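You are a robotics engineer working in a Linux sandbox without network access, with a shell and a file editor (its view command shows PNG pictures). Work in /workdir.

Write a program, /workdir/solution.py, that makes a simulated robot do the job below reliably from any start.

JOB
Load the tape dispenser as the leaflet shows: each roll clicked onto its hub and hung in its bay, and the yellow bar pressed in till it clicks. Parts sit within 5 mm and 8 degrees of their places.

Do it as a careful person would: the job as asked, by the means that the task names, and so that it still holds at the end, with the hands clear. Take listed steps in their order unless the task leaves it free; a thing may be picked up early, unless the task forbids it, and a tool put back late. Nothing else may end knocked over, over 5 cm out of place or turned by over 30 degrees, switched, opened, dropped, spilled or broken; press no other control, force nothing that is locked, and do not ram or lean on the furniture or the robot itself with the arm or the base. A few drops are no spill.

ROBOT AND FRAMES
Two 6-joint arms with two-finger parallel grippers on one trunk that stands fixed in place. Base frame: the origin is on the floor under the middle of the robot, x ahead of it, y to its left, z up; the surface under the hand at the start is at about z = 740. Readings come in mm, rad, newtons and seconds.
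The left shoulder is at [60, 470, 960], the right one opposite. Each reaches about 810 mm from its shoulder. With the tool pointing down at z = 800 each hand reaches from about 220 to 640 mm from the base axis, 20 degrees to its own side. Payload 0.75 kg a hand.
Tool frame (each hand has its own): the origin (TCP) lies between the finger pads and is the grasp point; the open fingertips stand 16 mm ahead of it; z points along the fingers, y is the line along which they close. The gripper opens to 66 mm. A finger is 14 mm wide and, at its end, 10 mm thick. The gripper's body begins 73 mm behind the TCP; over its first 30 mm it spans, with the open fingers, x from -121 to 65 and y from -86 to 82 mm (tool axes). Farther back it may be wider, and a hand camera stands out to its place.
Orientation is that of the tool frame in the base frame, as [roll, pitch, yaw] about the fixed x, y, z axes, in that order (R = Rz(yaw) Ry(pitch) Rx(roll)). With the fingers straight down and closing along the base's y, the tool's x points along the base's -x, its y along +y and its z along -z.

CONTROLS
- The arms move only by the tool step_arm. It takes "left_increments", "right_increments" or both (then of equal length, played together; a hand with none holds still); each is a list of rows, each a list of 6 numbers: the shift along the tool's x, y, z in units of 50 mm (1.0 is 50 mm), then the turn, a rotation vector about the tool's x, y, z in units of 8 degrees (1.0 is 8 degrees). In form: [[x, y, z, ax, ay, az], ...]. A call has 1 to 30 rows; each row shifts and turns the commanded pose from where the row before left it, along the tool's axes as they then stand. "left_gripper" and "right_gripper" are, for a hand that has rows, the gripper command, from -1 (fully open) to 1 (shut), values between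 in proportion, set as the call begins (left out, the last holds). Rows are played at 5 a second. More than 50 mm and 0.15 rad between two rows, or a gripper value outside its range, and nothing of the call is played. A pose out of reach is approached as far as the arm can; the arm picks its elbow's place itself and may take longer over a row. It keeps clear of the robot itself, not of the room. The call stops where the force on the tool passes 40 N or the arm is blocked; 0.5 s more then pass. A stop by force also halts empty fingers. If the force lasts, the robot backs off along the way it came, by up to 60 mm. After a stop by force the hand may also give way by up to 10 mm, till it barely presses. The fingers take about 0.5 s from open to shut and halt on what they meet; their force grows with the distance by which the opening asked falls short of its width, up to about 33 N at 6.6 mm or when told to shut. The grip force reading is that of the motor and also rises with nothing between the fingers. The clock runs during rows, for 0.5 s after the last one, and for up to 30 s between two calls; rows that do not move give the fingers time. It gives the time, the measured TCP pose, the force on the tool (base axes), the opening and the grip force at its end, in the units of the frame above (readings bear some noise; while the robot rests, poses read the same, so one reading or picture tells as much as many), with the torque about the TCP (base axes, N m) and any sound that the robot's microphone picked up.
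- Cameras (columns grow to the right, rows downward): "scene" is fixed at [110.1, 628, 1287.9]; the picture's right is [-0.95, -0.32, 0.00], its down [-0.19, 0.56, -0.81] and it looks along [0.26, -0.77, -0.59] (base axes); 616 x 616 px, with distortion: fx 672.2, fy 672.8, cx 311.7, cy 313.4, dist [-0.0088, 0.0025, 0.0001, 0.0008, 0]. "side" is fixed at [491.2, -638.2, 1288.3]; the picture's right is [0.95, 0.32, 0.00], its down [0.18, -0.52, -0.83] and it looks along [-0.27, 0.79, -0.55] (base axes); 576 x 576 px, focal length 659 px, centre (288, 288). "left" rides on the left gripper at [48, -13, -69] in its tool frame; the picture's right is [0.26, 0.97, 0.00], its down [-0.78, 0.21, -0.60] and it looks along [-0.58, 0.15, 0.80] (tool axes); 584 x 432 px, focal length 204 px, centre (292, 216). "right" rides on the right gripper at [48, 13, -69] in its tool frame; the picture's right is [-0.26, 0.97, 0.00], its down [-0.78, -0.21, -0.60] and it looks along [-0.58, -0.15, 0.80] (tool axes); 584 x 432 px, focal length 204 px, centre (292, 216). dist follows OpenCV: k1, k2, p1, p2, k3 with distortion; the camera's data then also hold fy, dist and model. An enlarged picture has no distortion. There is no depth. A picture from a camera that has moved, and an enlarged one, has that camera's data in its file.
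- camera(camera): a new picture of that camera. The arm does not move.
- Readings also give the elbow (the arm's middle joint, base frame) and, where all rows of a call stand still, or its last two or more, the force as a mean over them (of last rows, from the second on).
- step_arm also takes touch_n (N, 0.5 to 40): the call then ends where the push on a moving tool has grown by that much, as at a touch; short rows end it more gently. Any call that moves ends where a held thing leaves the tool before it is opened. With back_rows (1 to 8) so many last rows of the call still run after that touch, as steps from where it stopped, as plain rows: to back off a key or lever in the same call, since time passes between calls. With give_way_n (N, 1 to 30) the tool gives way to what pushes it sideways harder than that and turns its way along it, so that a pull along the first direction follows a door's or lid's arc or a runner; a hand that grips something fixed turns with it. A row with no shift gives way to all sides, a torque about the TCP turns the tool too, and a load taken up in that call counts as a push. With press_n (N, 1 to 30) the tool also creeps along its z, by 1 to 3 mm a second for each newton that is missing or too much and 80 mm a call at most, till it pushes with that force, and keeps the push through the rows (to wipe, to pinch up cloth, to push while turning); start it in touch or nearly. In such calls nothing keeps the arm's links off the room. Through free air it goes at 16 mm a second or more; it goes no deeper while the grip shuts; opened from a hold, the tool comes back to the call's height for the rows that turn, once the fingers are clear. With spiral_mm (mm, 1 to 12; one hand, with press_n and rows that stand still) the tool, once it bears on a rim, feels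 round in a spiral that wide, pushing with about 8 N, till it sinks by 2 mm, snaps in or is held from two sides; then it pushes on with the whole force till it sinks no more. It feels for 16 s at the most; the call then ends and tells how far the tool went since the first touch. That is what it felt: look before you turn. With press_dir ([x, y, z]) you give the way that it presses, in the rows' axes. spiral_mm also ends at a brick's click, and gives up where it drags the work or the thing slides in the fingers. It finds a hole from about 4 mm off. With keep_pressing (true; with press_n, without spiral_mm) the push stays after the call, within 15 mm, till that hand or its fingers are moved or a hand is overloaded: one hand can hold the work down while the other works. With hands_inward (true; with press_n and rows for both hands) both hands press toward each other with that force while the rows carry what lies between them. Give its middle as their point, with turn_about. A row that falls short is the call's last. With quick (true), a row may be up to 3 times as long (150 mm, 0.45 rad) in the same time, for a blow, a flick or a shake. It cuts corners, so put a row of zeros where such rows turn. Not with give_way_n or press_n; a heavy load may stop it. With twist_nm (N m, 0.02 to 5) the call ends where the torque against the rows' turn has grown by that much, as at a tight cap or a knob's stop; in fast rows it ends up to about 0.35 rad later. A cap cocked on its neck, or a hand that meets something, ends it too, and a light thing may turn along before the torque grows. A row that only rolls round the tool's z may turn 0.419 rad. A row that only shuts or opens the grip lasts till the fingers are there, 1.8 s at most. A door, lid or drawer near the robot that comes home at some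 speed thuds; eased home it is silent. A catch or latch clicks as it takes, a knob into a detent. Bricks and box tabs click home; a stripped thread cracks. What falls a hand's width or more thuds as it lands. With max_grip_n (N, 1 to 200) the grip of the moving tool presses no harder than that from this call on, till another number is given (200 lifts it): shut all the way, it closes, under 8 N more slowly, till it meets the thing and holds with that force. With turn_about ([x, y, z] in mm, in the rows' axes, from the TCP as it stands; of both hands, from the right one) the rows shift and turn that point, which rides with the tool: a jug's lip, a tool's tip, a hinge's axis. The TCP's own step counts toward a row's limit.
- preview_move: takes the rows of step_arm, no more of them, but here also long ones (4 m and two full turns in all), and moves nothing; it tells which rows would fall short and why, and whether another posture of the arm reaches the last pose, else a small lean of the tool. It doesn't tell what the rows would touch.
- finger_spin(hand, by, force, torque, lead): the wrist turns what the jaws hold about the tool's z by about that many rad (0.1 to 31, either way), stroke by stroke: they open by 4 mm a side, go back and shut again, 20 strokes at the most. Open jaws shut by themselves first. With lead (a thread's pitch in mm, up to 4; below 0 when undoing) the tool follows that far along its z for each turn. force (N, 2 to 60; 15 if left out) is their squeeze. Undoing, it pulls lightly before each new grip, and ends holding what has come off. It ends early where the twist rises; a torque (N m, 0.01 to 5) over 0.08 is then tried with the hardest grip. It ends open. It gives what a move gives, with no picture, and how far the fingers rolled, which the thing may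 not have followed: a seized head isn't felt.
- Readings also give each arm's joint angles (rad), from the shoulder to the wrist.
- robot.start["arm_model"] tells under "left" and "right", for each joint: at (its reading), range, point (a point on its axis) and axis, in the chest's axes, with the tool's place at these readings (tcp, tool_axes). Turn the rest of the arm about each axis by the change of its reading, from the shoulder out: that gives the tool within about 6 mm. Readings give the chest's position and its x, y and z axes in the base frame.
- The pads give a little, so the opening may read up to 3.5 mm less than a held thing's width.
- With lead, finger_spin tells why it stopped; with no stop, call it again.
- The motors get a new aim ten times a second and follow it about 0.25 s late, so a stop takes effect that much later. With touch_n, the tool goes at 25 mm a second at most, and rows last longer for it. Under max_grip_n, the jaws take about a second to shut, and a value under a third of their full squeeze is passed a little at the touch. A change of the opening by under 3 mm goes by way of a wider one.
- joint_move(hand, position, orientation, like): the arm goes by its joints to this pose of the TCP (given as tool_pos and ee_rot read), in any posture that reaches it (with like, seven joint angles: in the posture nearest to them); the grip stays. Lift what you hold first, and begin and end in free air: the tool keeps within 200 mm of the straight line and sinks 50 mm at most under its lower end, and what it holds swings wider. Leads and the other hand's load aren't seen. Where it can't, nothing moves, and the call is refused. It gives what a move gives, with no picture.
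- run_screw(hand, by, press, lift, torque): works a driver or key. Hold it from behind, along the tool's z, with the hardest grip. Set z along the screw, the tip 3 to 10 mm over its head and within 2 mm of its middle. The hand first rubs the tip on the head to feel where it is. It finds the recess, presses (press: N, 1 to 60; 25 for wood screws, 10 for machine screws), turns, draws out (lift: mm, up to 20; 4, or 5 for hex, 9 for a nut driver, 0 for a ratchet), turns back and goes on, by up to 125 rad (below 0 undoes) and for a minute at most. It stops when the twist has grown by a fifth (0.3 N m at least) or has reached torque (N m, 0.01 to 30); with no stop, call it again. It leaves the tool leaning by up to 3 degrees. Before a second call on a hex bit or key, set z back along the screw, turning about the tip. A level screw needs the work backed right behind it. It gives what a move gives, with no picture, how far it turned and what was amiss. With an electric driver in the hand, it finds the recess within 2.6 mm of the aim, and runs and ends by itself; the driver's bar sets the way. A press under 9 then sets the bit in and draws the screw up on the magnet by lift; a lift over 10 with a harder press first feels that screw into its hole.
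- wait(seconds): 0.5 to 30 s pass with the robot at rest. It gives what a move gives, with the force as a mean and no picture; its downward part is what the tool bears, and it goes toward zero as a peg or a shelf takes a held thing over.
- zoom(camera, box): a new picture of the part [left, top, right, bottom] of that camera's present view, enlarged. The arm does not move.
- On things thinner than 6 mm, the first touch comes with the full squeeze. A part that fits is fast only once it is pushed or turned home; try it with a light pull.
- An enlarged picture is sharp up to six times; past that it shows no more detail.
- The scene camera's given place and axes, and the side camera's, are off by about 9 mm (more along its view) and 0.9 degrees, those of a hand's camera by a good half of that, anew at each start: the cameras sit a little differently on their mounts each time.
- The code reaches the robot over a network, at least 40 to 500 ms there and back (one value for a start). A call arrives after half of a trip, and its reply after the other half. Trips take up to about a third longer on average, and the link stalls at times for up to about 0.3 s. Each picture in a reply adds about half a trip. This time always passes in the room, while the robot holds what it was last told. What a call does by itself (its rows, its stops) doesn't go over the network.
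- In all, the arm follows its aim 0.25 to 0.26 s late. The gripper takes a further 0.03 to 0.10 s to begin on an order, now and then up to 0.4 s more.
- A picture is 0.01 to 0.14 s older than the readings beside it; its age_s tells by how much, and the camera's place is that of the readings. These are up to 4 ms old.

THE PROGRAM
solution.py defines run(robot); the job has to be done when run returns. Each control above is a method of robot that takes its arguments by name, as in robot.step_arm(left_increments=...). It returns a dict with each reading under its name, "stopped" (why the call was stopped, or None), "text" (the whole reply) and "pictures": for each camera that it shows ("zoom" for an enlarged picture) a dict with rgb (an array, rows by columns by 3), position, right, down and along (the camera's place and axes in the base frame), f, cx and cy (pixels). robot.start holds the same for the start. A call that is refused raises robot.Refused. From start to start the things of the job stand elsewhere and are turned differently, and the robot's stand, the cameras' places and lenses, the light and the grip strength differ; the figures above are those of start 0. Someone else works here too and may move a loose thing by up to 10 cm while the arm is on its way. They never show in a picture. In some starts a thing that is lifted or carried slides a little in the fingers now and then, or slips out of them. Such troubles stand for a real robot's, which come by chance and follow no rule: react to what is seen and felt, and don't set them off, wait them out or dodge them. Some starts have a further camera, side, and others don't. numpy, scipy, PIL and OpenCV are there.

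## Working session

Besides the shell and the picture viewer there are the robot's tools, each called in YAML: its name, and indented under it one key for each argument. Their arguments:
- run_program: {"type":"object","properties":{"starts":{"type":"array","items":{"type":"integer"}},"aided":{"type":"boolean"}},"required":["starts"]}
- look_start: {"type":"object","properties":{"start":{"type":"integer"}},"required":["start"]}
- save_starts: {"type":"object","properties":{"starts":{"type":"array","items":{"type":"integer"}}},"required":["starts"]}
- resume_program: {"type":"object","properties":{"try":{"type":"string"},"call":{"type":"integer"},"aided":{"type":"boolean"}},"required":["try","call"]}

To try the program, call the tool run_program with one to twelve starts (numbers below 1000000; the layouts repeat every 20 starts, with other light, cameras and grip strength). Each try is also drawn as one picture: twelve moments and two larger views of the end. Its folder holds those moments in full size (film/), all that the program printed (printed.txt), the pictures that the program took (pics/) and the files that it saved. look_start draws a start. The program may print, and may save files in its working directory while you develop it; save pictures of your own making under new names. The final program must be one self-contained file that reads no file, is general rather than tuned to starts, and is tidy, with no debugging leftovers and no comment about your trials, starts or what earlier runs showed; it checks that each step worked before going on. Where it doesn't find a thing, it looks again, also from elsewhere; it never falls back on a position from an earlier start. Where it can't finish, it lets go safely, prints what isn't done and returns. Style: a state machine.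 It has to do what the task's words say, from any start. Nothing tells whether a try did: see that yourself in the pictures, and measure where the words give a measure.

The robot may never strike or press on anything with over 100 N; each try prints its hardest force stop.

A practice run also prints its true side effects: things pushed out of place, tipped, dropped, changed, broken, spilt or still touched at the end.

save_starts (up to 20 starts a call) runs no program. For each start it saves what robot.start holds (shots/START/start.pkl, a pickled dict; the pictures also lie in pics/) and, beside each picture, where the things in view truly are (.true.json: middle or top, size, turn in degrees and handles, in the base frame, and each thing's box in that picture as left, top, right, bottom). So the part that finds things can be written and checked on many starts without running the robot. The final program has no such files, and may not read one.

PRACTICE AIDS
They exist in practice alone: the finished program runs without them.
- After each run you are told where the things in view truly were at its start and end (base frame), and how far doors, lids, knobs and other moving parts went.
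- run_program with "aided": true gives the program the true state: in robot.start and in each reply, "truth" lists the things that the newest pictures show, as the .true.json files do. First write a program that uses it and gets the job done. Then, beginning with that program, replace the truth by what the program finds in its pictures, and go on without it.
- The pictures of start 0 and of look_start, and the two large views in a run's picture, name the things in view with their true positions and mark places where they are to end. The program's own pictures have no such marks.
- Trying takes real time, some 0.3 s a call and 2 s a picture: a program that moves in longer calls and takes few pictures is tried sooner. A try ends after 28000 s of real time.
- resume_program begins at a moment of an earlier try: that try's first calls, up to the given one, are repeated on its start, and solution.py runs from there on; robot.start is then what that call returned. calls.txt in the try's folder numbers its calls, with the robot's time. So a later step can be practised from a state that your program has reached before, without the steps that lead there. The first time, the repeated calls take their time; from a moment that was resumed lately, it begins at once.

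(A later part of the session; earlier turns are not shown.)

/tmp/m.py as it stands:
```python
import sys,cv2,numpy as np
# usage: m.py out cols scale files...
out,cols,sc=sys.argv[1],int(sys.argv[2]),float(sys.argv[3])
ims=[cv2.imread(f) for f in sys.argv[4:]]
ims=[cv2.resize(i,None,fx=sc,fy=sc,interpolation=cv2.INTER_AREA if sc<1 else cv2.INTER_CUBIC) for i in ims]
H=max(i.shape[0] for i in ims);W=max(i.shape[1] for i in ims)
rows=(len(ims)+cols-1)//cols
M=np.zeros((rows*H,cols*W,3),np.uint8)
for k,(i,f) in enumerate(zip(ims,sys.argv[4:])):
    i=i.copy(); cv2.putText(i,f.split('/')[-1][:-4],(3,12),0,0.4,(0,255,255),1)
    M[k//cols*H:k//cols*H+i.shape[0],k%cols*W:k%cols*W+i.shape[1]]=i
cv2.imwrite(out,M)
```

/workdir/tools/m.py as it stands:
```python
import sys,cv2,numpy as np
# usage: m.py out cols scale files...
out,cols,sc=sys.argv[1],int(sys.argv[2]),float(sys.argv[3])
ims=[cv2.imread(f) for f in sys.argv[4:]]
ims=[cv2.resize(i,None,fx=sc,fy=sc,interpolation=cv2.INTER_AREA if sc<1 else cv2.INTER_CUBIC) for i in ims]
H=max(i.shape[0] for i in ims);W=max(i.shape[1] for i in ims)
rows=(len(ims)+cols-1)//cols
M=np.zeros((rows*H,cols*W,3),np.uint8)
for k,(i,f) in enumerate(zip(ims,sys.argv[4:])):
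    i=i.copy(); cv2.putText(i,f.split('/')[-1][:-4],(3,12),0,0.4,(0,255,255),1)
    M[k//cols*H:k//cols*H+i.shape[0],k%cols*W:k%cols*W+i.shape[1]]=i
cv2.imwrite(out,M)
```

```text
truly, at the start (base frame, mm): tape dispenser middle [373.0, 8.0, 785.0], turned -85.0 degrees; narrow hub middle [465.0, 150.0, 793.0], turned -90.0 degrees; wide hub middle [465.0, -130.0, 799.0], turned -90.0 degrees; double-sided tape roll middle [328.0, 180.0, 752.0], turned -80.0 degrees; kraft tape roll middle [331.0, -156.0, 758.0], turned -80.0 degrees; tape rest bar middle [500.0, 13.0, 753.0], turned -89.0 degrees; strawberry drink middle [312.0, 279.0, 782.0], turned -20.0 degrees; mango drink middle [382.0, 279.0, 782.0], turned -20.0 degrees; leaflet middle [621.0, 10.0, 873.0], turned -90.0 degrees; mango drink middle [312.0, 347.0, 782.0], turned -90.0 degrees; strawberry drink middle [382.0, 347.0, 782.0], turned -55.0 degrees; kraft snack box right lid corner flap middle [386.0, -322.0, 743.0], turned to -0.0 degrees (shut 90.0, open 0.0); kraft snack box lid lip middle [295.0, -322.0, 744.0], turned to 12.0 degrees (shut 90.0, open 0.0); kraft snack box right lid tongue middle [387.0, -358.0, 744.0], turned to -0.0 degrees (shut 36.0, open 0.0); mango drink middle [452.0, 347.0, 782.0], turned 15.0 degrees; kraft snack box right lid skirt middle [384.0, -396.0, 743.0], turned to 12.0 degrees (shut 90.0, open 0.0)
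truly, at the end (base frame, mm): tape dispenser middle [373.0, 8.0, 785.0], turned -85.0 degrees; narrow hub middle [387.0, 45.0, 812.0], turned -176.0 degrees; wide hub middle [393.0, -22.0, 812.0], turned 5.0 degrees; double-sided tape roll middle [387.0, 44.0, 812.0], turned -176.0 degrees; kraft tape roll middle [393.0, -20.0, 812.0], turned 5.0 degrees; tape rest bar middle [309.0, 2.0, 807.0], turned -85.0 degrees; strawberry drink middle [312.0, 415.0, 782.0], turned -90.0 degrees; mango drink middle [382.0, 415.0, 782.0], turned -55.0 degrees; mango drink middle [312.0, 347.0, 782.0], turned -90.0 degrees; strawberry drink middle [382.0, 347.0, 782.0], turned -55.0 degrees; strawberry drink middle [452.0, 415.0, 782.0], turned 15.0 degrees; strawberry drink middle [312.0, 279.0, 782.0], turned -20.0 degrees; mango drink middle [452.0, 347.0, 782.0], turned 15.0 degrees; mango drink middle [382.0, 279.0, 782.0], turned -20.0 degrees; kraft snack box right lid skirt middle [384.0, -396.0, 743.0], turned to 12.0 degrees (shut 90.0, open 0.0); kraft snack box right lid tongue middle [387.0, -358.0, 744.0], turned to -0.0 degrees (shut 36.0, open 0.0)
truly, parts that move: kraft snack box right lid corner flap turns from 90 (shut) to 0 (open) degrees: -0 at the start, -0 to -0 on the way, -0 at the end; kraft snack box lid lip turns from 90 (shut) to 0 (open) degrees: 12 at the start, 12 to 12 on the way, 12 at the end; kraft snack box right lid tongue turns from 36 (shut) to 0 (open) degrees: -0 at the start, -0 to -0 on the way, -0 at the end; kraft snack box right lid skirt turns from 90 (shut) to 0 (open) degrees: 12 at the start, 12 to 12 on the way, 12 at the end; kraft snack box lid turns from 90 (shut) to 0 (open) degrees: -0 at the start, -0 to -0 on the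 way, -0 at the end; kraft snack box back wall turns from 90 (shut) to 0 (open) degrees: -0 at the start, -0 to -0 on the way, -0 at the end; kraft snack box right back corner flap turns from 90 (shut) to 0 (open) degrees: 0 at the start, 0 to 0 on the way, 0 at the end; kraft snack box right back tongue turns from 65 (shut) to 0 (open) degrees: -0 at the start, -0 to -0 on the way, -0 at the end
The dispenser is loaded.

start 101: the program ran to its end; ended at 767 s after 379 calls; force stops 0; side effects: none; picture: runs/043_start101/film.png
truly, at the start (base frame, mm): tape dispenser middle [484.0, 166.0, 785.0], turned -95.0 degrees; narrow hub middle [565.0, 300.0, 793.0], turned -90.0 degrees; wide hub middle [565.0, 20.0, 799.0], turned -90.0 degrees; double-sided tape roll middle [430.0, 311.0, 752.0], turned -92.0 degrees; kraft tape roll middle [437.0, 15.0, 758.0], turned -86.0 degrees; tape rest bar middle [602.0, 160.0, 753.0], turned -90.0 degrees; kraft snack box lid lip middle [395.0, -172.0, 744.0], turned to 12.0 degrees (shut 90.0, open 0.0); kraft snack box left lid corner flap middle [304.0, -172.0, 743.0], turned to -0.0 degrees (shut 90.0, open 0.0); strawberry drink middle [412.0, 429.0, 782.0], turned -20.0 degrees; kraft snack box left lid tongue middle [303.0, -208.0, 744.0], turned to -0.0 degrees (shut 36.0, open 0.0); mango drink middle [482.0, 429.0, 782.0], turned -20.0 degrees; kraft snack box right lid corner flap middle [486.0, -172.0, 743.0], turned to -0.0 degrees (shut 90.0, open 0.0); kraft snack box left lid skirt middle [306.0, -246.0, 743.0], turned to 12.0 degrees (shut 90.0, open 0.0); kraft snack box lid middle [395.0, -245.0, 740.0], turned to -0.0 degrees (shut 90.0, open 0.0); kraft snack box right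 lid tongue middle [487.0, -208.0, 744.0], turned to -0.0 degrees (shut 36.0, open 0.0); mango drink middle [412.0, 497.0, 782.0], turned -90.0 degrees
truly, at the end (base frame, mm): tape dispenser middle [484.0, 166.0, 785.0], turned -95.0 degrees; narrow hub middle [505.0, 201.0, 812.0], turned -6.0 degrees; wide hub middle [499.0, 133.0, 812.0], turned -5.0 degrees; double-sided tape roll middle [505.0, 199.0, 812.0], turned -6.0 degrees; kraft tape roll middle [499.0, 134.0, 812.0], turned -5.0 degrees; tape rest bar middle [420.0, 172.0, 807.0], turned -95.0 degrees; strawberry drink middle [412.0, 429.0, 782.0], turned -20.0 degrees; mango drink middle [412.0, 497.0, 782.0], turned -90.0 degrees; kraft snack box left back tongue middle [279.0, -386.0, 750.0], turned to -0.0 degrees (shut 65.0, open 0.0); kraft snack box left wall middle [296.0, -425.0, 747.0], turned to 12.0 degrees (shut 90.0, open 0.0); mango drink middle [482.0, 429.0, 782.0], turned -20.0 degrees; kraft snack box left front tongue middle [279.0, -464.0, 750.0], turned to -0.0 degrees (shut 65.0, open 0.0); kraft snack box middle [395.0, -425.0, 740.0], turned 0.0 degrees; kraft snack box left back corner flap middle [311.0, -340.0, 740.0], turned to 0.0 degrees (shut 90.0, open 0.0); kraft snack box back wall middle [395.0, -336.0, 740.0], turned to -0.0 degrees (shut 90.0, open 0.0); strawberry drink middle [482.0, 497.0, 782.0], turned -55.0 degrees
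truly, parts that move: kraft snack box lid lip turns from 90 (shut) to 0 (open) degrees: 12 at the start, 12 to 12 on the way, 12 at the end; kraft snack box left lid corner flap turns from 90 (shut) to 0 (open) degrees: -0 at the start, -0 to -0 on the way, -0 at the end; kraft snack box left lid tongue turns from 36 (shut) to 0 (open) degrees: -0 at the start, -0 to -0 on the way, -0 at the end; kraft snack box right lid corner flap turns from 90 (shut) to 0 (open) degrees: -0 at the start, -0 to -0 on the way, -0 at the end; kraft snack box left lid skirt turns from 90 (shut) to 0 (open) degrees: 12 at the start, 12 to 12 on the way, 12 at the end; kraft snack box lid turns from 90 (shut) to 0 (open) degrees: -0 at the start, -0 to -0 on the way, -0 at the end; kraft snack box right lid tongue turns from 36 (shut) to 0 (open) degrees: -0 at the start, -0 to -0 on the way, -0 at the end; kraft snack box left back tongue turns from 65 (shut) to 0 (open) degrees: -0 at the start, -0 to -0 on the way, -0 at the end
The dispenser is loaded.

start 102: the program ran to its end; ended at 598 s after 339 calls; force stops 0; side effects: none; picture: runs/043_start102/film.png
truly, at the start (base frame, mm): tape dispenser middle [377.0, 64.0, 785.0], turned -87.0 degrees; narrow hub middle [465.0, 200.0, 793.0], turned -90.0 degrees; wide hub middle [465.0, -80.0, 799.0], turned -90.0 degrees; double-sided tape roll middle [351.0, 226.0, 752.0], turned -81.0 degrees; kraft tape roll middle [336.0, -87.0, 758.0], turned -173.0 degrees; tape rest bar middle [500.0, 71.0, 753.0], turned -86.0 degrees; kraft snack box right lid corner flap middle [386.0, -272.0, 743.0], turned to -0.0 degrees (shut 90.0, open 0.0); kraft snack box lid lip middle [295.0, -272.0, 744.0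], turned to 12.0 degrees (shut 90.0, open 0.0); kraft snack box right lid tongue middle [387.0, -308.0, 744.0], turned to -0.0 degrees (shut 36.0, open 0.0); kraft snack box right lid skirt middle [384.0, -346.0, 743.0], turned to 12.0 degrees (shut 90.0, open 0.0); kraft snack box lid middle [295.0, -345.0, 740.0], turned to -0.0 degrees (shut 90.0, open 0.0); kraft snack box left lid corner flap middle [204.0, -272.0, 743.0], turned to -0.0 degrees (shut 90.0, open 0.0); strawberry drink middle [312.0, 329.0, 782.0], turned -20.0 degrees; kraft snack box left lid tongue middle [203.0, -308.0, 744.0], turned to -0.0 degrees (shut 36.0, open 0.0); mango drink middle [382.0, 329.0, 782.0], turned -20.0 degrees; leaflet middle [625.0, 79.0, 873.0], turned -90.0 degrees
truly, at the end (base frame, mm): tape dispenser middle [377.0, 64.0, 785.0], turned -87.0 degrees; narrow hub middle [393.0, 103.0, 812.0], turned -177.0 degrees; wide hub middle [397.0, 34.0, 812.0], turned 2.0 degrees; double-sided tape roll middle [393.0, 101.0, 812.0], turned -177.0 degrees; kraft tape roll middle [397.0, 35.0, 812.0], turned 2.0 degrees; tape rest bar middle [313.0, 61.0, 807.0], turned -87.0 degrees; mango drink middle [312.0, 397.0, 782.0], turned -90.0 degrees; strawberry drink middle [382.0, 397.0, 782.0], turned -55.0 degrees; strawberry drink middle [312.0, 465.0, 782.0], turned -90.0 degrees; mango drink middle [382.0, 465.0, 782.0], turned -55.0 degrees; strawberry drink middle [312.0, 329.0, 782.0], turned -20.0 degrees; mango drink middle [382.0, 329.0, 782.0], turned -20.0 degrees; mango drink middle [452.0, 397.0, 782.0], turned 15.0 degrees; strawberry drink middle [452.0, 465.0, 782.0], turned 15.0 degrees; kraft snack box right lid skirt middle [384.0, -346.0, 743.0],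 turned to 12.0 degrees (shut 90.0, open 0.0); kraft snack box back wall middle [295.0, -436.0, 740.0], turned to -0.0 degrees (shut 90.0, open 0.0)
truly, parts that move: kraft snack box right lid corner flap turns from 90 (shut) to 0 (open) degrees: -0 at the start, -0 to -0 on the way, -0 at the end; kraft snack box lid lip turns from 90 (shut) to 0 (open) degrees: 12 at the start, 12 to 12 on the way, 12 at the end; kraft snack box right lid tongue turns from 36 (shut) to 0 (open) degrees: -0 at the start, -0 to -0 on the way, -0 at the end; kraft snack box right lid skirt turns from 90 (shut) to 0 (open) degrees: 12 at the start, 12 to 12 on the way, 12 at the end; kraft snack box lid turns from 90 (shut) to 0 (open) degrees: -0 at the start, -0 to -0 on the way, -0 at the end; kraft snack box left lid corner flap turns from 90 (shut) to 0 (open) degrees: -0 at the start, -0 to -0 on the way, -0 at the end; kraft snack box left lid tongue turns from 36 (shut) to 0 (open) degrees: -0 at the start, -0 to -0 on the way, -0 at the end; kraft snack box back wall turns from 90 (shut) to 0 (open) degrees: -0 at the start, -0 to -0 on the way, -0 at the end
The dispenser is loaded.

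start 103: the program ran to its end; ended at 596 s after 326 calls; force stops 0; side effects: none; picture: runs/043_start103/film.png
truly, at the start (base frame, mm): tape dispenser middle [323.0, 69.0, 785.0], turned -178.0 degrees; narrow hub middle [465.0, 200.0, 793.0], turned -90.0 degrees; wide hub middle [465.0, -80.0, 799.0], turned -90.0 degrees; double-sided tape roll middle [334.0, 225.0, 752.0], turned -90.0 degrees; kraft tape roll middle [351.0, -87.0, 758.0], turned -89.0 degrees; tape rest bar middle [455.0, 50.0, 753.0], turned -75.0 degrees; kraft snack box right lid corner flap middle [386.0, -272.0, 743.0], turned to -0.0 degrees (shut 90.0, open 0.0); kraft snack box lid lip middle [295.0, -272.0, 744.0], turned to 12.0 degrees (shut 90.0, open 0.0); kraft snack box right lid tongue middle [387.0, -308.0, 744.0], turned to -0.0 degrees (shut 36.0, open 0.0); kraft snack box right lid skirt middle [384.0, -346.0, 743.0], turned to 12.0 degrees (shut 90.0, open 0.0); kraft snack box lid middle [295.0, -345.0, 740.0], turned to -0.0 degrees (shut 90.0, open 0.0); kraft snack box left lid corner flap middle [204.0, -272.0, 743.0], turned to -0.0 degrees (shut 90.0, open 0.0); kraft snack box left lid tongue middle [203.0, -308.0, 744.0], turned to -0.0 degrees (shut 36.0, open 0.0); strawberry drink middle [312.0, 329.0, 782.0], turned -20.0 degrees; kraft snack box left lid skirt middle [206.0, -346.0, 743.0], turned to 12.0 degrees (shut 90.0, open 0.0); mango drink middle [382.0, 329.0, 782.0], turned -20.0 degrees
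truly, at the end (base frame, mm): tape dispenser middle [323.0, 69.0, 785.0], turned -178.0 degrees; narrow hub middle [361.0, 53.0, 812.0], turned -88.0 degrees; wide hub middle [293.0, 49.0, 812.0], turned -88.0 degrees; double-sided tape roll middle [360.0, 53.0, 812.0], turned 92.0 degrees; kraft tape roll middle [294.0, 49.0, 812.0], turned -88.0 degrees; tape rest bar middle [321.0, 133.0, 807.0], turned 2.0 degrees; mango drink middle [312.0, 397.0, 782.0], turned -90.0 degrees; strawberry drink middle [382.0, 397.0, 782.0], turned -55.0 degrees; strawberry drink middle [312.0, 465.0, 782.0], turned -90.0 degrees; strawberry drink middle [312.0, 329.0, 782.0], turned -20.0 degrees; mango drink middle [382.0, 465.0, 782.0], turned -55.0 degrees; mango drink middle [382.0, 329.0, 782.0], turned -20.0 degrees; mango drink middle [452.0, 397.0, 782.0], turned 15.0 degrees; strawberry drink middle [452.0, 465.0, 782.0], turned 15.0 degrees; kraft snack box right lid skirt middle [384.0, -346.0, 743.0], turned to 12.0 degrees (shut 90.0, open 0.0); kraft snack box right back corner flap middle [379.0, -440.0, 740.0], turned to 0.0 degrees (shut 90.0, open 0.0)
truly, parts that move: kraft snack box right lid corner flap turns from 90 (shut) to 0 (open) degrees: -0 at the start, -0 to -0 on the way, -0 at the end; kraft snack box lid lip turns from 90 (shut) to 0 (open) degrees: 12 at the start, 12 to 12 on the way, 12 at the end; kraft snack box right lid tongue turns from 36 (shut) to 0 (open) degrees: -0 at the start, -0 to -0 on the way, -0 at the end; kraft snack box right lid skirt turns from 90 (shut) to 0 (open) degrees: 12 at the start, 12 to 12 on the way, 12 at the end; kraft snack box lid turns from 90 (shut) to 0 (open) degrees: -0 at the start, -0 to -0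 on the way, -0 at the end; kraft snack box left lid corner flap turns from 90 (shut) to 0 (open) degrees: -0 at the start, -0 to -0 on the way, -0 at the end; kraft snack box left lid tongue turns from 36 (shut) to 0 (open) degrees: -0 at the start, -0 to -0 on the way, -0 at the end; kraft snack box left lid skirt turns from 90 (shut) to 0 (open) degrees: 12 at the start, 12 to 12 on the way, 12 at the end
The dispenser is loaded.

start 104: the program ran to its end; ended at 754 s after 380 calls; force stops 0; side effects: none; picture: runs/043_start104/film.png
truly, at the start (base frame, mm): tape dispenser middle [419.0, 106.0, 785.0], turned -82.0 degrees; narrow hub middle [515.0, 250.0, 793.0], turned -90.0 degrees; wide hub middle [515.0, -30.0, 799.0], turned -90.0 degrees; double-sided tape roll middle [399.0, 259.0, 752.0], turned 2.0 degrees; kraft tape roll middle [382.0, -63.0, 758.0], turned -180.0 degrees; tape rest bar middle [537.0, 95.0, 753.0], turned -90.0 degrees; mango drink middle [432.0, 379.0, 782.0], turned -20.0 degrees; strawberry drink middle [362.0, 379.0, 782.0], turned -20.0 degrees; strawberry drink middle [432.0, 447.0, 782.0], turned -55.0 degrees; mango drink middle [502.0, 447.0, 782.0], turned 15.0 degrees; mango drink middle [362.0, 447.0, 782.0], turned -90.0 degrees; kraft snack box lid lip middle [345.0, -222.0, 744.0], turned to 12.0 degrees (shut 90.0, open 0.0); kraft snack box left lid corner flap middle [254.0, -222.0, 743.0], turned to -0.0 degrees (shut 90.0, open 0.0); mango drink middle [432.0, 515.0, 782.0], turned -55.0 degrees; strawberry drink middle [502.0, 515.0, 782.0], turned 15.0 degrees; kraft snack box right lid corner flap middle [436.0, -222.0, 743.0], turned to -0.0 degrees (shut 90.0, open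 0.0)
truly, at the end (base frame, mm): tape dispenser middle [419.0, 106.0, 785.0], turned -82.0 degrees; narrow hub middle [433.0, 144.0, 812.0], turned -172.0 degrees; wide hub middle [442.0, 79.0, 812.0], turned 8.0 degrees; double-sided tape roll middle [433.0, 142.0, 812.0], turned 8.0 degrees; kraft tape roll middle [441.0, 80.0, 812.0], turned 8.0 degrees; tape rest bar middle [356.0, 98.0, 807.0], turned 98.0 degrees; strawberry drink middle [362.0, 379.0, 782.0], turned -20.0 degrees; mango drink middle [362.0, 447.0, 782.0], turned -90.0 degrees; mango drink middle [432.0, 379.0, 782.0], turned -20.0 degrees; strawberry drink middle [432.0, 447.0, 782.0], turned -55.0 degrees; strawberry drink middle [362.0, 515.0, 782.0], turned -90.0 degrees; kraft snack box back wall middle [345.0, -386.0, 740.0], turned to -0.0 degrees (shut 90.0, open 0.0); mango drink middle [432.0, 515.0, 782.0], turned -55.0 degrees; kraft snack box middle [345.0, -475.0, 740.0], turned 0.0 degrees; kraft snack box left back corner flap middle [261.0, -390.0, 740.0], turned to 0.0 degrees (shut 90.0, open 0.0); kraft snack box left back tongue middle [229.0, -436.0, 750.0], turned to -0.0 degrees (shut 65.0, open 0.0)
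truly, parts that move: kraft snack box lid lip turns from 90 (shut) to 0 (open) degrees: 12 at the start, 12 to 12 on the way, 12 at the end; kraft snack box left lid corner flap turns from 90 (shut) to 0 (open) degrees: -0 at the start, -0 to -0 on the way, -0 at the end; kraft snack box right lid corner flap turns from 90 (shut) to 0 (open) degrees: -0 at the start, -0 to -0 on the way, -0 at the end; kraft snack box left lid tongue turns from 36 (shut) to 0 (open) degrees: -0 at the start, -0 to -0 on the way, -0 at the end; kraft snack box back wall turns from 90 (shut) to 0 (open) degrees: -0 at the start, -0 to -0 on the way, -0 at the end; kraft snack box left back corner flap turns from 90 (shut) to 0 (open) degrees: 0 at the start, 0 to 0 on the way, 0 at the end; kraft snack box right back corner flap turns from 90 (shut) to 0 (open) degrees: 0 at the start, 0 to 0 on the way, 0 at the end; kraft snack box right back tongue turns from 65 (shut) to 0 (open) degrees: -0 at the start, -0 to -0 on the way, -0 at the end
Setback: the bar slipped from the left hand.
The dispenser is loaded.

start 105: the program ran to its end; ended at 711 s after 387 calls; force stops 0; side effects: none; picture: runs/043_start105/film.png
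truly, at the start (base frame, mm): tape dispenser middle [481.0, 51.0, 785.0], turned -89.0 degrees; narrow hub middle [565.0, 200.0, 793.0], turned -90.0 degrees; wide hub middle [565.0, -80.0, 799.0], turned -90.0 degrees; double-sided tape roll middle [436.0, 203.0, 752.0], turned -81.0 degrees; kraft tape roll middle [408.0, -97.0, 758.0], turned 80.0 degrees; tape rest bar middle [592.0, 58.0, 753.0], turned -94.0 degrees; kraft drinks carrier middle [455.0, 600.0, 765.0], turned -90.0 degrees; kraft snack box left lid corner flap middle [304.0, -272.0, 743.0], turned to -0.0 degrees (shut 90.0, open 0.0); kraft snack box lid lip middle [395.0, -272.0, 744.0], turned to 12.0 degrees (shut 90.0, open 0.0); kraft snack box left lid tongue middle [303.0, -308.0, 744.0], turned to -0.0 degrees (shut 36.0, open 0.0); strawberry drink middle [412.0, 465.0, 782.0], turned -90.0 degrees; kraft snack box right lid corner flap middle [486.0, -272.0, 743.0], turned to -0.0 degrees (shut 90.0, open 0.0); kraft snack box left lid skirt middle [306.0, -345.0, 743.0], turned to 12.0 degrees (shut 90.0, open 0.0); kraft snack box lid middle [395.0, -345.0, 740.0], turned to -0.0 degrees (shut 90.0, open 0.0); mango drink middle [482.0, 465.0, 782.0], turned -55.0 degrees; kraft snack box right lid tongue middle [487.0, -308.0, 744.0], turned to -0.0 degrees (shut 36.0, open 0.0)
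truly, at the end (base frame, mm): tape dispenser middle [481.0, 51.0, 785.0], turned -89.0 degrees; narrow hub middle [498.0, 87.0, 812.0], turned -179.0 degrees; wide hub middle [499.0, 19.0, 812.0], turned 1.0 degrees; double-sided tape roll middle [498.0, 86.0, 812.0], turned -179.0 degrees; kraft tape roll middle [499.0, 21.0, 812.0], turned -179.0 degrees; tape rest bar middle [417.0, 50.0, 807.0], turned -89.0 degrees; mango drink middle [412.0, 397.0, 782.0], turned -90.0 degrees; strawberry drink middle [412.0, 465.0, 782.0], turned -90.0 degrees; strawberry drink middle [412.0, 329.0, 782.0], turned -20.0 degrees; strawberry drink middle [482.0, 397.0, 782.0], turned -55.0 degrees; kraft snack box left lid skirt middle [306.0, -345.0, 743.0], turned to 12.0 degrees (shut 90.0, open 0.0); kraft snack box left back corner flap middle [311.0, -440.0, 740.0], turned to 0.0 degrees (shut 90.0, open 0.0); mango drink middle [482.0, 465.0, 782.0], turned -55.0 degrees; kraft snack box left back tongue middle [280.0, -486.0, 750.0], turned to -0.0 degrees (shut 65.0, open 0.0); kraft snack box back wall middle [395.0, -436.0, 740.0], turned to -0.0 degrees (shut 90.0, open 0.0); mango drink middle [482.0, 329.0, 782.0], turned -20.0 degrees
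truly, parts that move: kraft snack box left lid corner flap turns from 90 (shut) to 0 (open) degrees: -0 at the start, -0 to -0 on the way, -0 at the end; kraft snack box lid lip turns from 90 (shut) to 0 (open) degrees: 12 at the start, 12 to 12 on the way, 12 at the end; kraft snack box left lid tongue turns from 36 (shut) to 0 (open) degrees: -0 at the start, -0 to -0 on the way, -0 at the end; kraft snack box right lid corner flap turns from 90 (shut) to 0 (open) degrees: -0 at the start, -0 to -0 on the way, -0 at the end; kraft snack box left lid skirt turns from 90 (shut) to 0 (open) degrees: 12 at the start, 12 to 12 on the way, 12 at the end; kraft snack box lid turns from 90 (shut) to 0 (open) degrees: -0 at the start, -0 to -0 on the way, -0 at the end; kraft snack box right lid tongue turns from 36 (shut) to 0 (open) degrees: -0 at the start, -0 to -0 on the way, -0 at the end; kraft snack box left back corner flap turns from 90 (shut) to 0 (open) degrees: 0 at the start, 0 to 0 on the way, 0 at the end
Setback: the kraft reel slipped from the right hand.
The dispenser is loaded.
```

```bash
cd /workdir
rm -f /tmp/ends/*; python - <<'EOF'
import glob,cv2,math
for s in range(94,106):
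    f=sorted(glob.glob(f'/workdir/runs/043_start{s}/pics/*_left.png')+glob.glob(f'/workdir/runs/043_start{s}/pics/*_right.png'))[-1]
    cv2.imwrite(f'/tmp/ends/{s:03d}.png',cv2.imread(f)[:230,110:470])
D={94:((425,6,-86),(441,44,-176),(446,-25,5),(361,1,-86)),95:((494,172,-93),(514,208,177),(511,139,-3),(430,175,-92)),96:((354,62,-89),(372,98,-179),(372,31,1),(290,61,91)),
97:((399,142,-90),(418,178,180),(417,111,-1),(335,142,-90)),98:((404,62,86),(383,25,-4),(388,94,176),(468,57,-94)),99:((372,-34,-84),(386,4,-174),(392,-61,6),(308,-41,96)),
100:((373,8,-85),(387,45,-176),(393,-22,5),(309,2,-85)),101:((484,166,-95),(505,201,-6),(499,133,-5),(420,172,-95)),102:((377,64,-87),(393,103,-177),(397,34,2),(313,61,-87)),
103:((323,69,-178),(361,53,-88),(293,49,-88),(321,133,2)),104:((419,106,-82),(433,144,-172),(442,79,8),(356,98,98)),105:((481,51,-89),(498,87,-179),(499,19,1),(417,50,-89))}
seats=((-36.5,18),(30.5,18),(0,-64))
for s,(d,*ps) in D.items():
    c,n=math.cos(math.radians(d[2])),math.sin(math.radians(d[2]))
    print(s,[(round(math.hypot((p[0]-d[0])*c+(p[1]-d[1])*n-t[0],-(p[0]-d[0])*n+(p[1]-d[1])*c-t[1]),1),(p[2]-d[2]+45)%90-45) for p,t in zip(ps,seats)])
EOF
python tools/m.py /tmp/a.png 4 1.0 /tmp/ends/*.png; for s in $(seq 70 81); do echo -n "$s:$(grep -c -E 'heard: .*(snap|click)' runs/041_start$s/log.txt)/$(grep -c thud runs/041_start$s/log.txt) "; done; echo; cmp solution.py runs/043_start105/solution.py && echo "solution.py is the file that was run"
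```

```text
94 [(0.7, 0), (2.0, 1), (0.6, 0)]
95 [(0.5, 0), (1.7, 0), (0.4, 1)]
96 [(1.0, 0), (1.0, 0), (0.1, 0)]
97 [(1.1, 0), (0.5, -1), (0.0, 0)]
98 [(1.9, 0), (0.4, 0), (0.6, 0)]
99 [(0.2, 0), (1.8, 0), (0.5, 0)]
100 [(1.2, -1), (1.3, 0), (0.5, 0)]
101 [(0.2, -1), (1.1, 0), (0.5, 0)]
102 [(1.6, 0), (0.6, -1), (0.4, 0)]
103 [(1.1, 0), (1.0, 0), (0.2, 0)]
104 [(1.4, 0), (1.2, 0), (1.0, 0)]
105 [(0.9, 0), (1.9, 0), (0.1, 0)]
70:3/0 71:3/0 72:3/0 73:3/0 74:3/0 75:3/0 76:3/0 77:3/0 78:3/0 79:3/0 80:3/0 81:3/0 
solution.py is the file that was run
```

View /tmp/a.png

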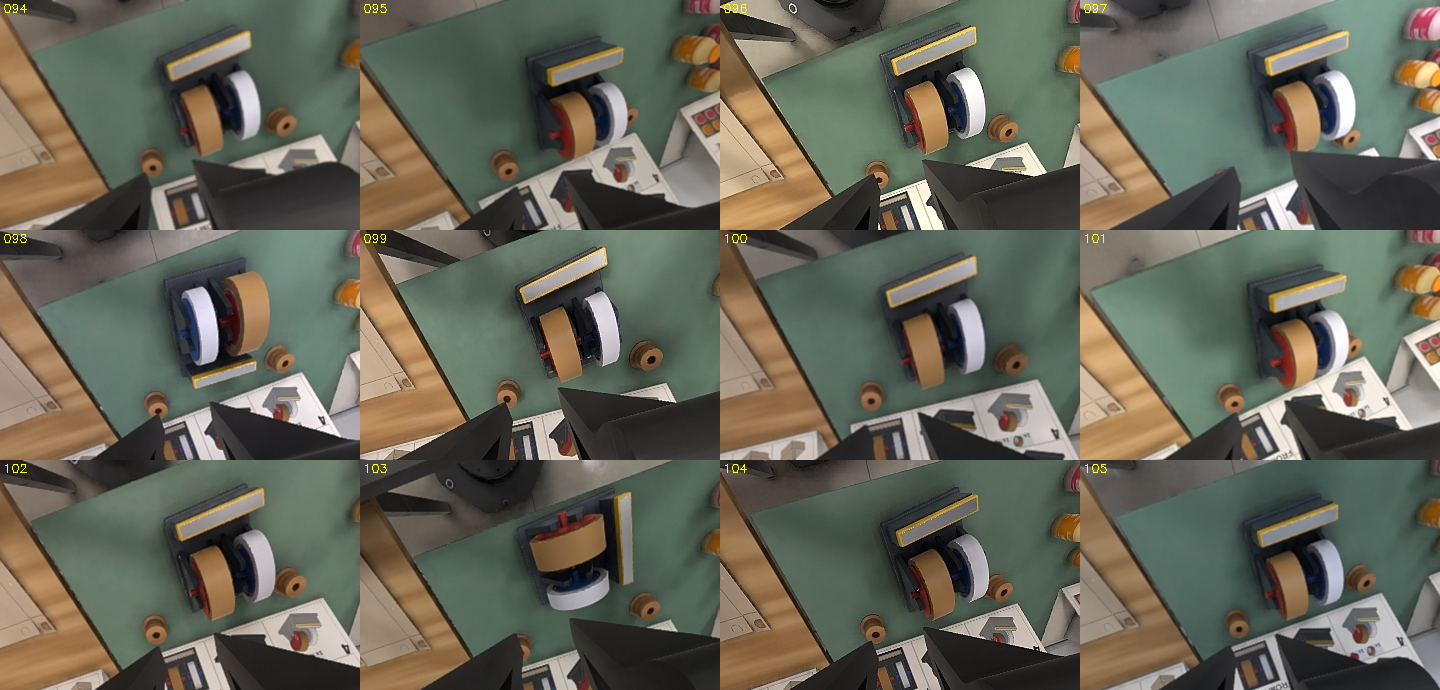

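```bash
cd /workdir && ls -la && cmp solution.py final_v6.py && echo SAME_AS_TESTED && python -m py_compile solution.py && wc -l solution.py && grep -nE "open\(|imread|imwrite|pickle|np\.load|np\.save|truth|DEBUG|debug" solution.py | head -20
```

```text
total 284
drwxr-xr-x  15 agent agent   4096 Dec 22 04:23 .
drwxr-xr-x  22 root  root    4096 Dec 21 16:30 ..
drwx------   3 agent agent   4096 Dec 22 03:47 .config
drwxr-xr-x   2 agent agent   4096 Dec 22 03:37 dev
-rw-r--r--   1 agent agent 108438 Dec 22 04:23 final_v6.py
drwxr-xr-x   2 agent agent   4096 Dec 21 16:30 pics
drwxr-xr-x 137 agent agent   4096 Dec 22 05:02 runs
drwxr-xr-x  62 agent agent   4096 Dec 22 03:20 shots
-rw-r--r--   1 agent agent 108438 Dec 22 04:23 solution.py
drwxr-xr-x   2 agent agent   4096 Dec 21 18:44 src
drwxr-xr-x   2 agent agent   4096 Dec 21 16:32 src_v1
drwxr-xr-x   2 agent agent   4096 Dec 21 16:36 src_v2
drwxr-xr-x   2 agent agent   4096 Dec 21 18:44 src_v3
drwxr-xr-x   2 agent agent   4096 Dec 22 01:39 src_v4
drwxr-xr-x   2 agent agent   4096 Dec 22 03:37 src_v5
drwxr-xr-x   3 agent agent   4096 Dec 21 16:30 start0
drwxr-xr-x   2 agent agent   4096 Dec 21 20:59 tools
SAME_AS_TESTED
2118 solution.py
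```

```bash
cd /workdir && grep -nE "#|\"\"\"" solution.py | grep -iE "start [0-9]|trial|run [0-9]|earlier|try [0-9]|seen in|showed" | head; echo ---; grep -nE "^(class|def) |^    def " solution.py | head -150
```

```text
---
24:def move(x=0.0, y=0.0, z=0.0):
30:def turn(axis, angle):
39:def inv(pose):
46:def carry(pose, points):
50:def from_twist(twist):
56:def to_twist(pose):
63:def from_angles(position, angles):
67:def to_angles(pose):
72:def norm(vectors):
76:def angle_between(a, b):
80:def aligned(pose, axis, direction):
87:def shifted(pose, direction, distance):
91:def about(point, rotation):
95:def degrees(*angles):
123:def loft(rings, caps=True):
133:def circle(r, z, count=48):
137:def lathe(profile, caps=True):
141:def rectangle(x0, x1, y0, y1, z):
145:def rounded_box(x, y, z0, z1, r):
146:    def ring(inset, z):
154:def face_normal(ring):
159:class Shape:
165:    def __init__(self, solids, colours=(), marks=(), boxes=(), tubes=(), spots=()):
193:    def held(self):
200:    def lowest(self, pose):
203:    def laid(self, rotation):
208:    def hides(self, pose, points):
218:    def distance(self, points):
226:def dispenser_shape():
240:def bar_shape():
252:def roll_shape(radius, width, colour):
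257:def hub_shape(width, colours, radius=None):
272:def stand_shape():
278:def finger_pair(rings, opening):
283:def fingers_shape(opening):
293:def hand_shape(opening):
309:def log_colour(rgb):
314:def colour_gains(picture):
327:class View:
330:    def __init__(self, picture, gains):
338:    def project(self, points):
341:    def likeness(self, colours):
348:    def mismatch(self, shape, pose):
357:    def ridges(self, blur):
373:    def nearest_edges(self, pixels, normals, reach):
391:class Outline:
394:    def __init__(self, view, shape, pose, blockers, count):
418:    def linearise(self, pose):
428:    def scores(self, pose, twists, blur, most_around=1.0):
449:class Fit:
456:    def __init__(self, view, shape, pose, expected, covariance, blockers, stages=FINE):
481:def likely_poses(view, shape, pose, covariance, blockers, tries, keep):
503:def best_fit(view, shape, expected, covariance, blockers):
505:    def refined(pose, stages):
520:def colour_peaks(view, camera, shape, attitudes, favour, keep):
549:def camera_pose(picture):
556:class Arm:
570:    def __init__(self, side, start):
580:    def read(self, reply):
590:    def has_lost_load(self):
593:    def is_propped(self):
598:    def gap(pose, goal):
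602:    def slopes(self, model, q):
606:    def levers(self):
610:    def frames(self, q):
616:    def pose(self, q):
619:    def weight(self, q):
630:    def overreach(self, pose):
633:    def solve(self, pose):
648:    def margin(self, q):
652:    def ease(self, q):
662:class Thing:
670:    def __init__(self, name, shape, rests, yaws=(0.0,), spins=(0.0,), tumbles=(), twins=()):
675:    def variances(self, spread):
678:    def is_edge_on(self, pose):
684:class World:
693:    def __init__(self, arms, things):
699:    def tool(self, arm, q=None, state=None):
706:    def mount(self, arm, state=None):
709:    def camera(self, arm, state=None):
712:    def pose(self, thing, state=None):
716:    def in_hand(self, thing):
719:    def joints(self, arm, goal, near, rounds=3):
729:    def put(self, thing, pose, spread, holder=None):
736:    def loosen(self, thing, spread):
740:    def drift(self, arm):
749:    def linearise(self, arm, thing, state):
760:    def expect(self, arm, thing):
764:    def update(self, arm, thing, fit, gate=math.inf):
797:def spread_for(pose, spread):
802:class Eyes:
805:    def __init__(self, robot, world, room, fingers):
809:    def view(self, arm, picture):
814:    def snap(self, arm):
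819:    def close_up(self, arm, targets):
832:    def blockers(self, arm, ignored, tool=None):
841:    def showing(self, arm, thing, tool=None):
847:    def calibrate(self, arm, view):
855:    def slides(self, thing):
859:    def absorb(self, arm, thing, fit, fresh=None):
874:    def track(self, arm, view, thing):
887:    def look(self, arm, things):
899:    def search(self, arm, view, thing, blockers, fallen):
918:    def identify(self, arm, thing, poses, blockers, fallen):
933:    def adopt(self, arm, thing, fit):
943:    def detect(self, arm, view, thing, fallen):
949:    def examine(self, arm, thing):
969:def finger_balls(opening):
975:def ball_gap(some, others):
980:class Room:
983:    def __init__(self, world, arms, things):
987:    def mark_out(self, stands):
992:    def favour(self, thing, x, y):
1002:    def links(arm, tool, q):
1010:    def arm_balls(self, arm, tool, q, opening):
1014:    def surroundings(self, points):
1021:    def leeway(self, thing, points):
1027:    def supports(self, thing, pose):
1032:    def checker(self, arm, opening, other_arm, cargo=None, touching=()):
1058:    def route(self, arm, goal):
1092:class Setback(Exception):
1096:class Motion:
1099:    def __init__(self, robot, world, room, arms):
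1103:    def call(self, arm, aim, control, **arguments):
1118:    def play(self, arm, aims, still=1, **options):
1124:    def pause(self, arm):
1127:    def rest(self, arm, **options):
1131:    def grip(self, arm, opening):
1136:    def learn(arm, direction):
1143:    def swing(self, arm, aim):
1154:    def travel(self, arm, goal):
1167:    def step(self, arm, goal, pace=6.0, free=True):
1181:    def glide(self, arm, goal, stride=20.0, pace=6.0):
1192:    def settle(self, arm, goal, precision):
1203:    def lower(self, arm, goal, depth):
1217:    def drag(self, arm, shift):
1232:    def press(self, arm, force, depth):
1252:def pinch(lean, flip, inset=0.0):
1257:def optimise(merit, choices, bounds, rounds=20):
1262:    def trial(choice, values):
1265:    def worth(result):
1283:def axis_turns(most):
1289:class Way:
1295:    def __init__(self, width, frame, slide=0.0, aside=0.0):
1298:    def at(self, where):
1301:    def grip(self, flip, lean, where, shallow=0.0, tilt=0.0, skew=0.0):
1306:    def cost(self, lean, where, shallow=0.0, tilt=0.0, skew=0.0):
1310:def rim_way(width, middle, radius=41.0):
1314:def turned_over(shape):
1318:def axle_ways(shape):
```

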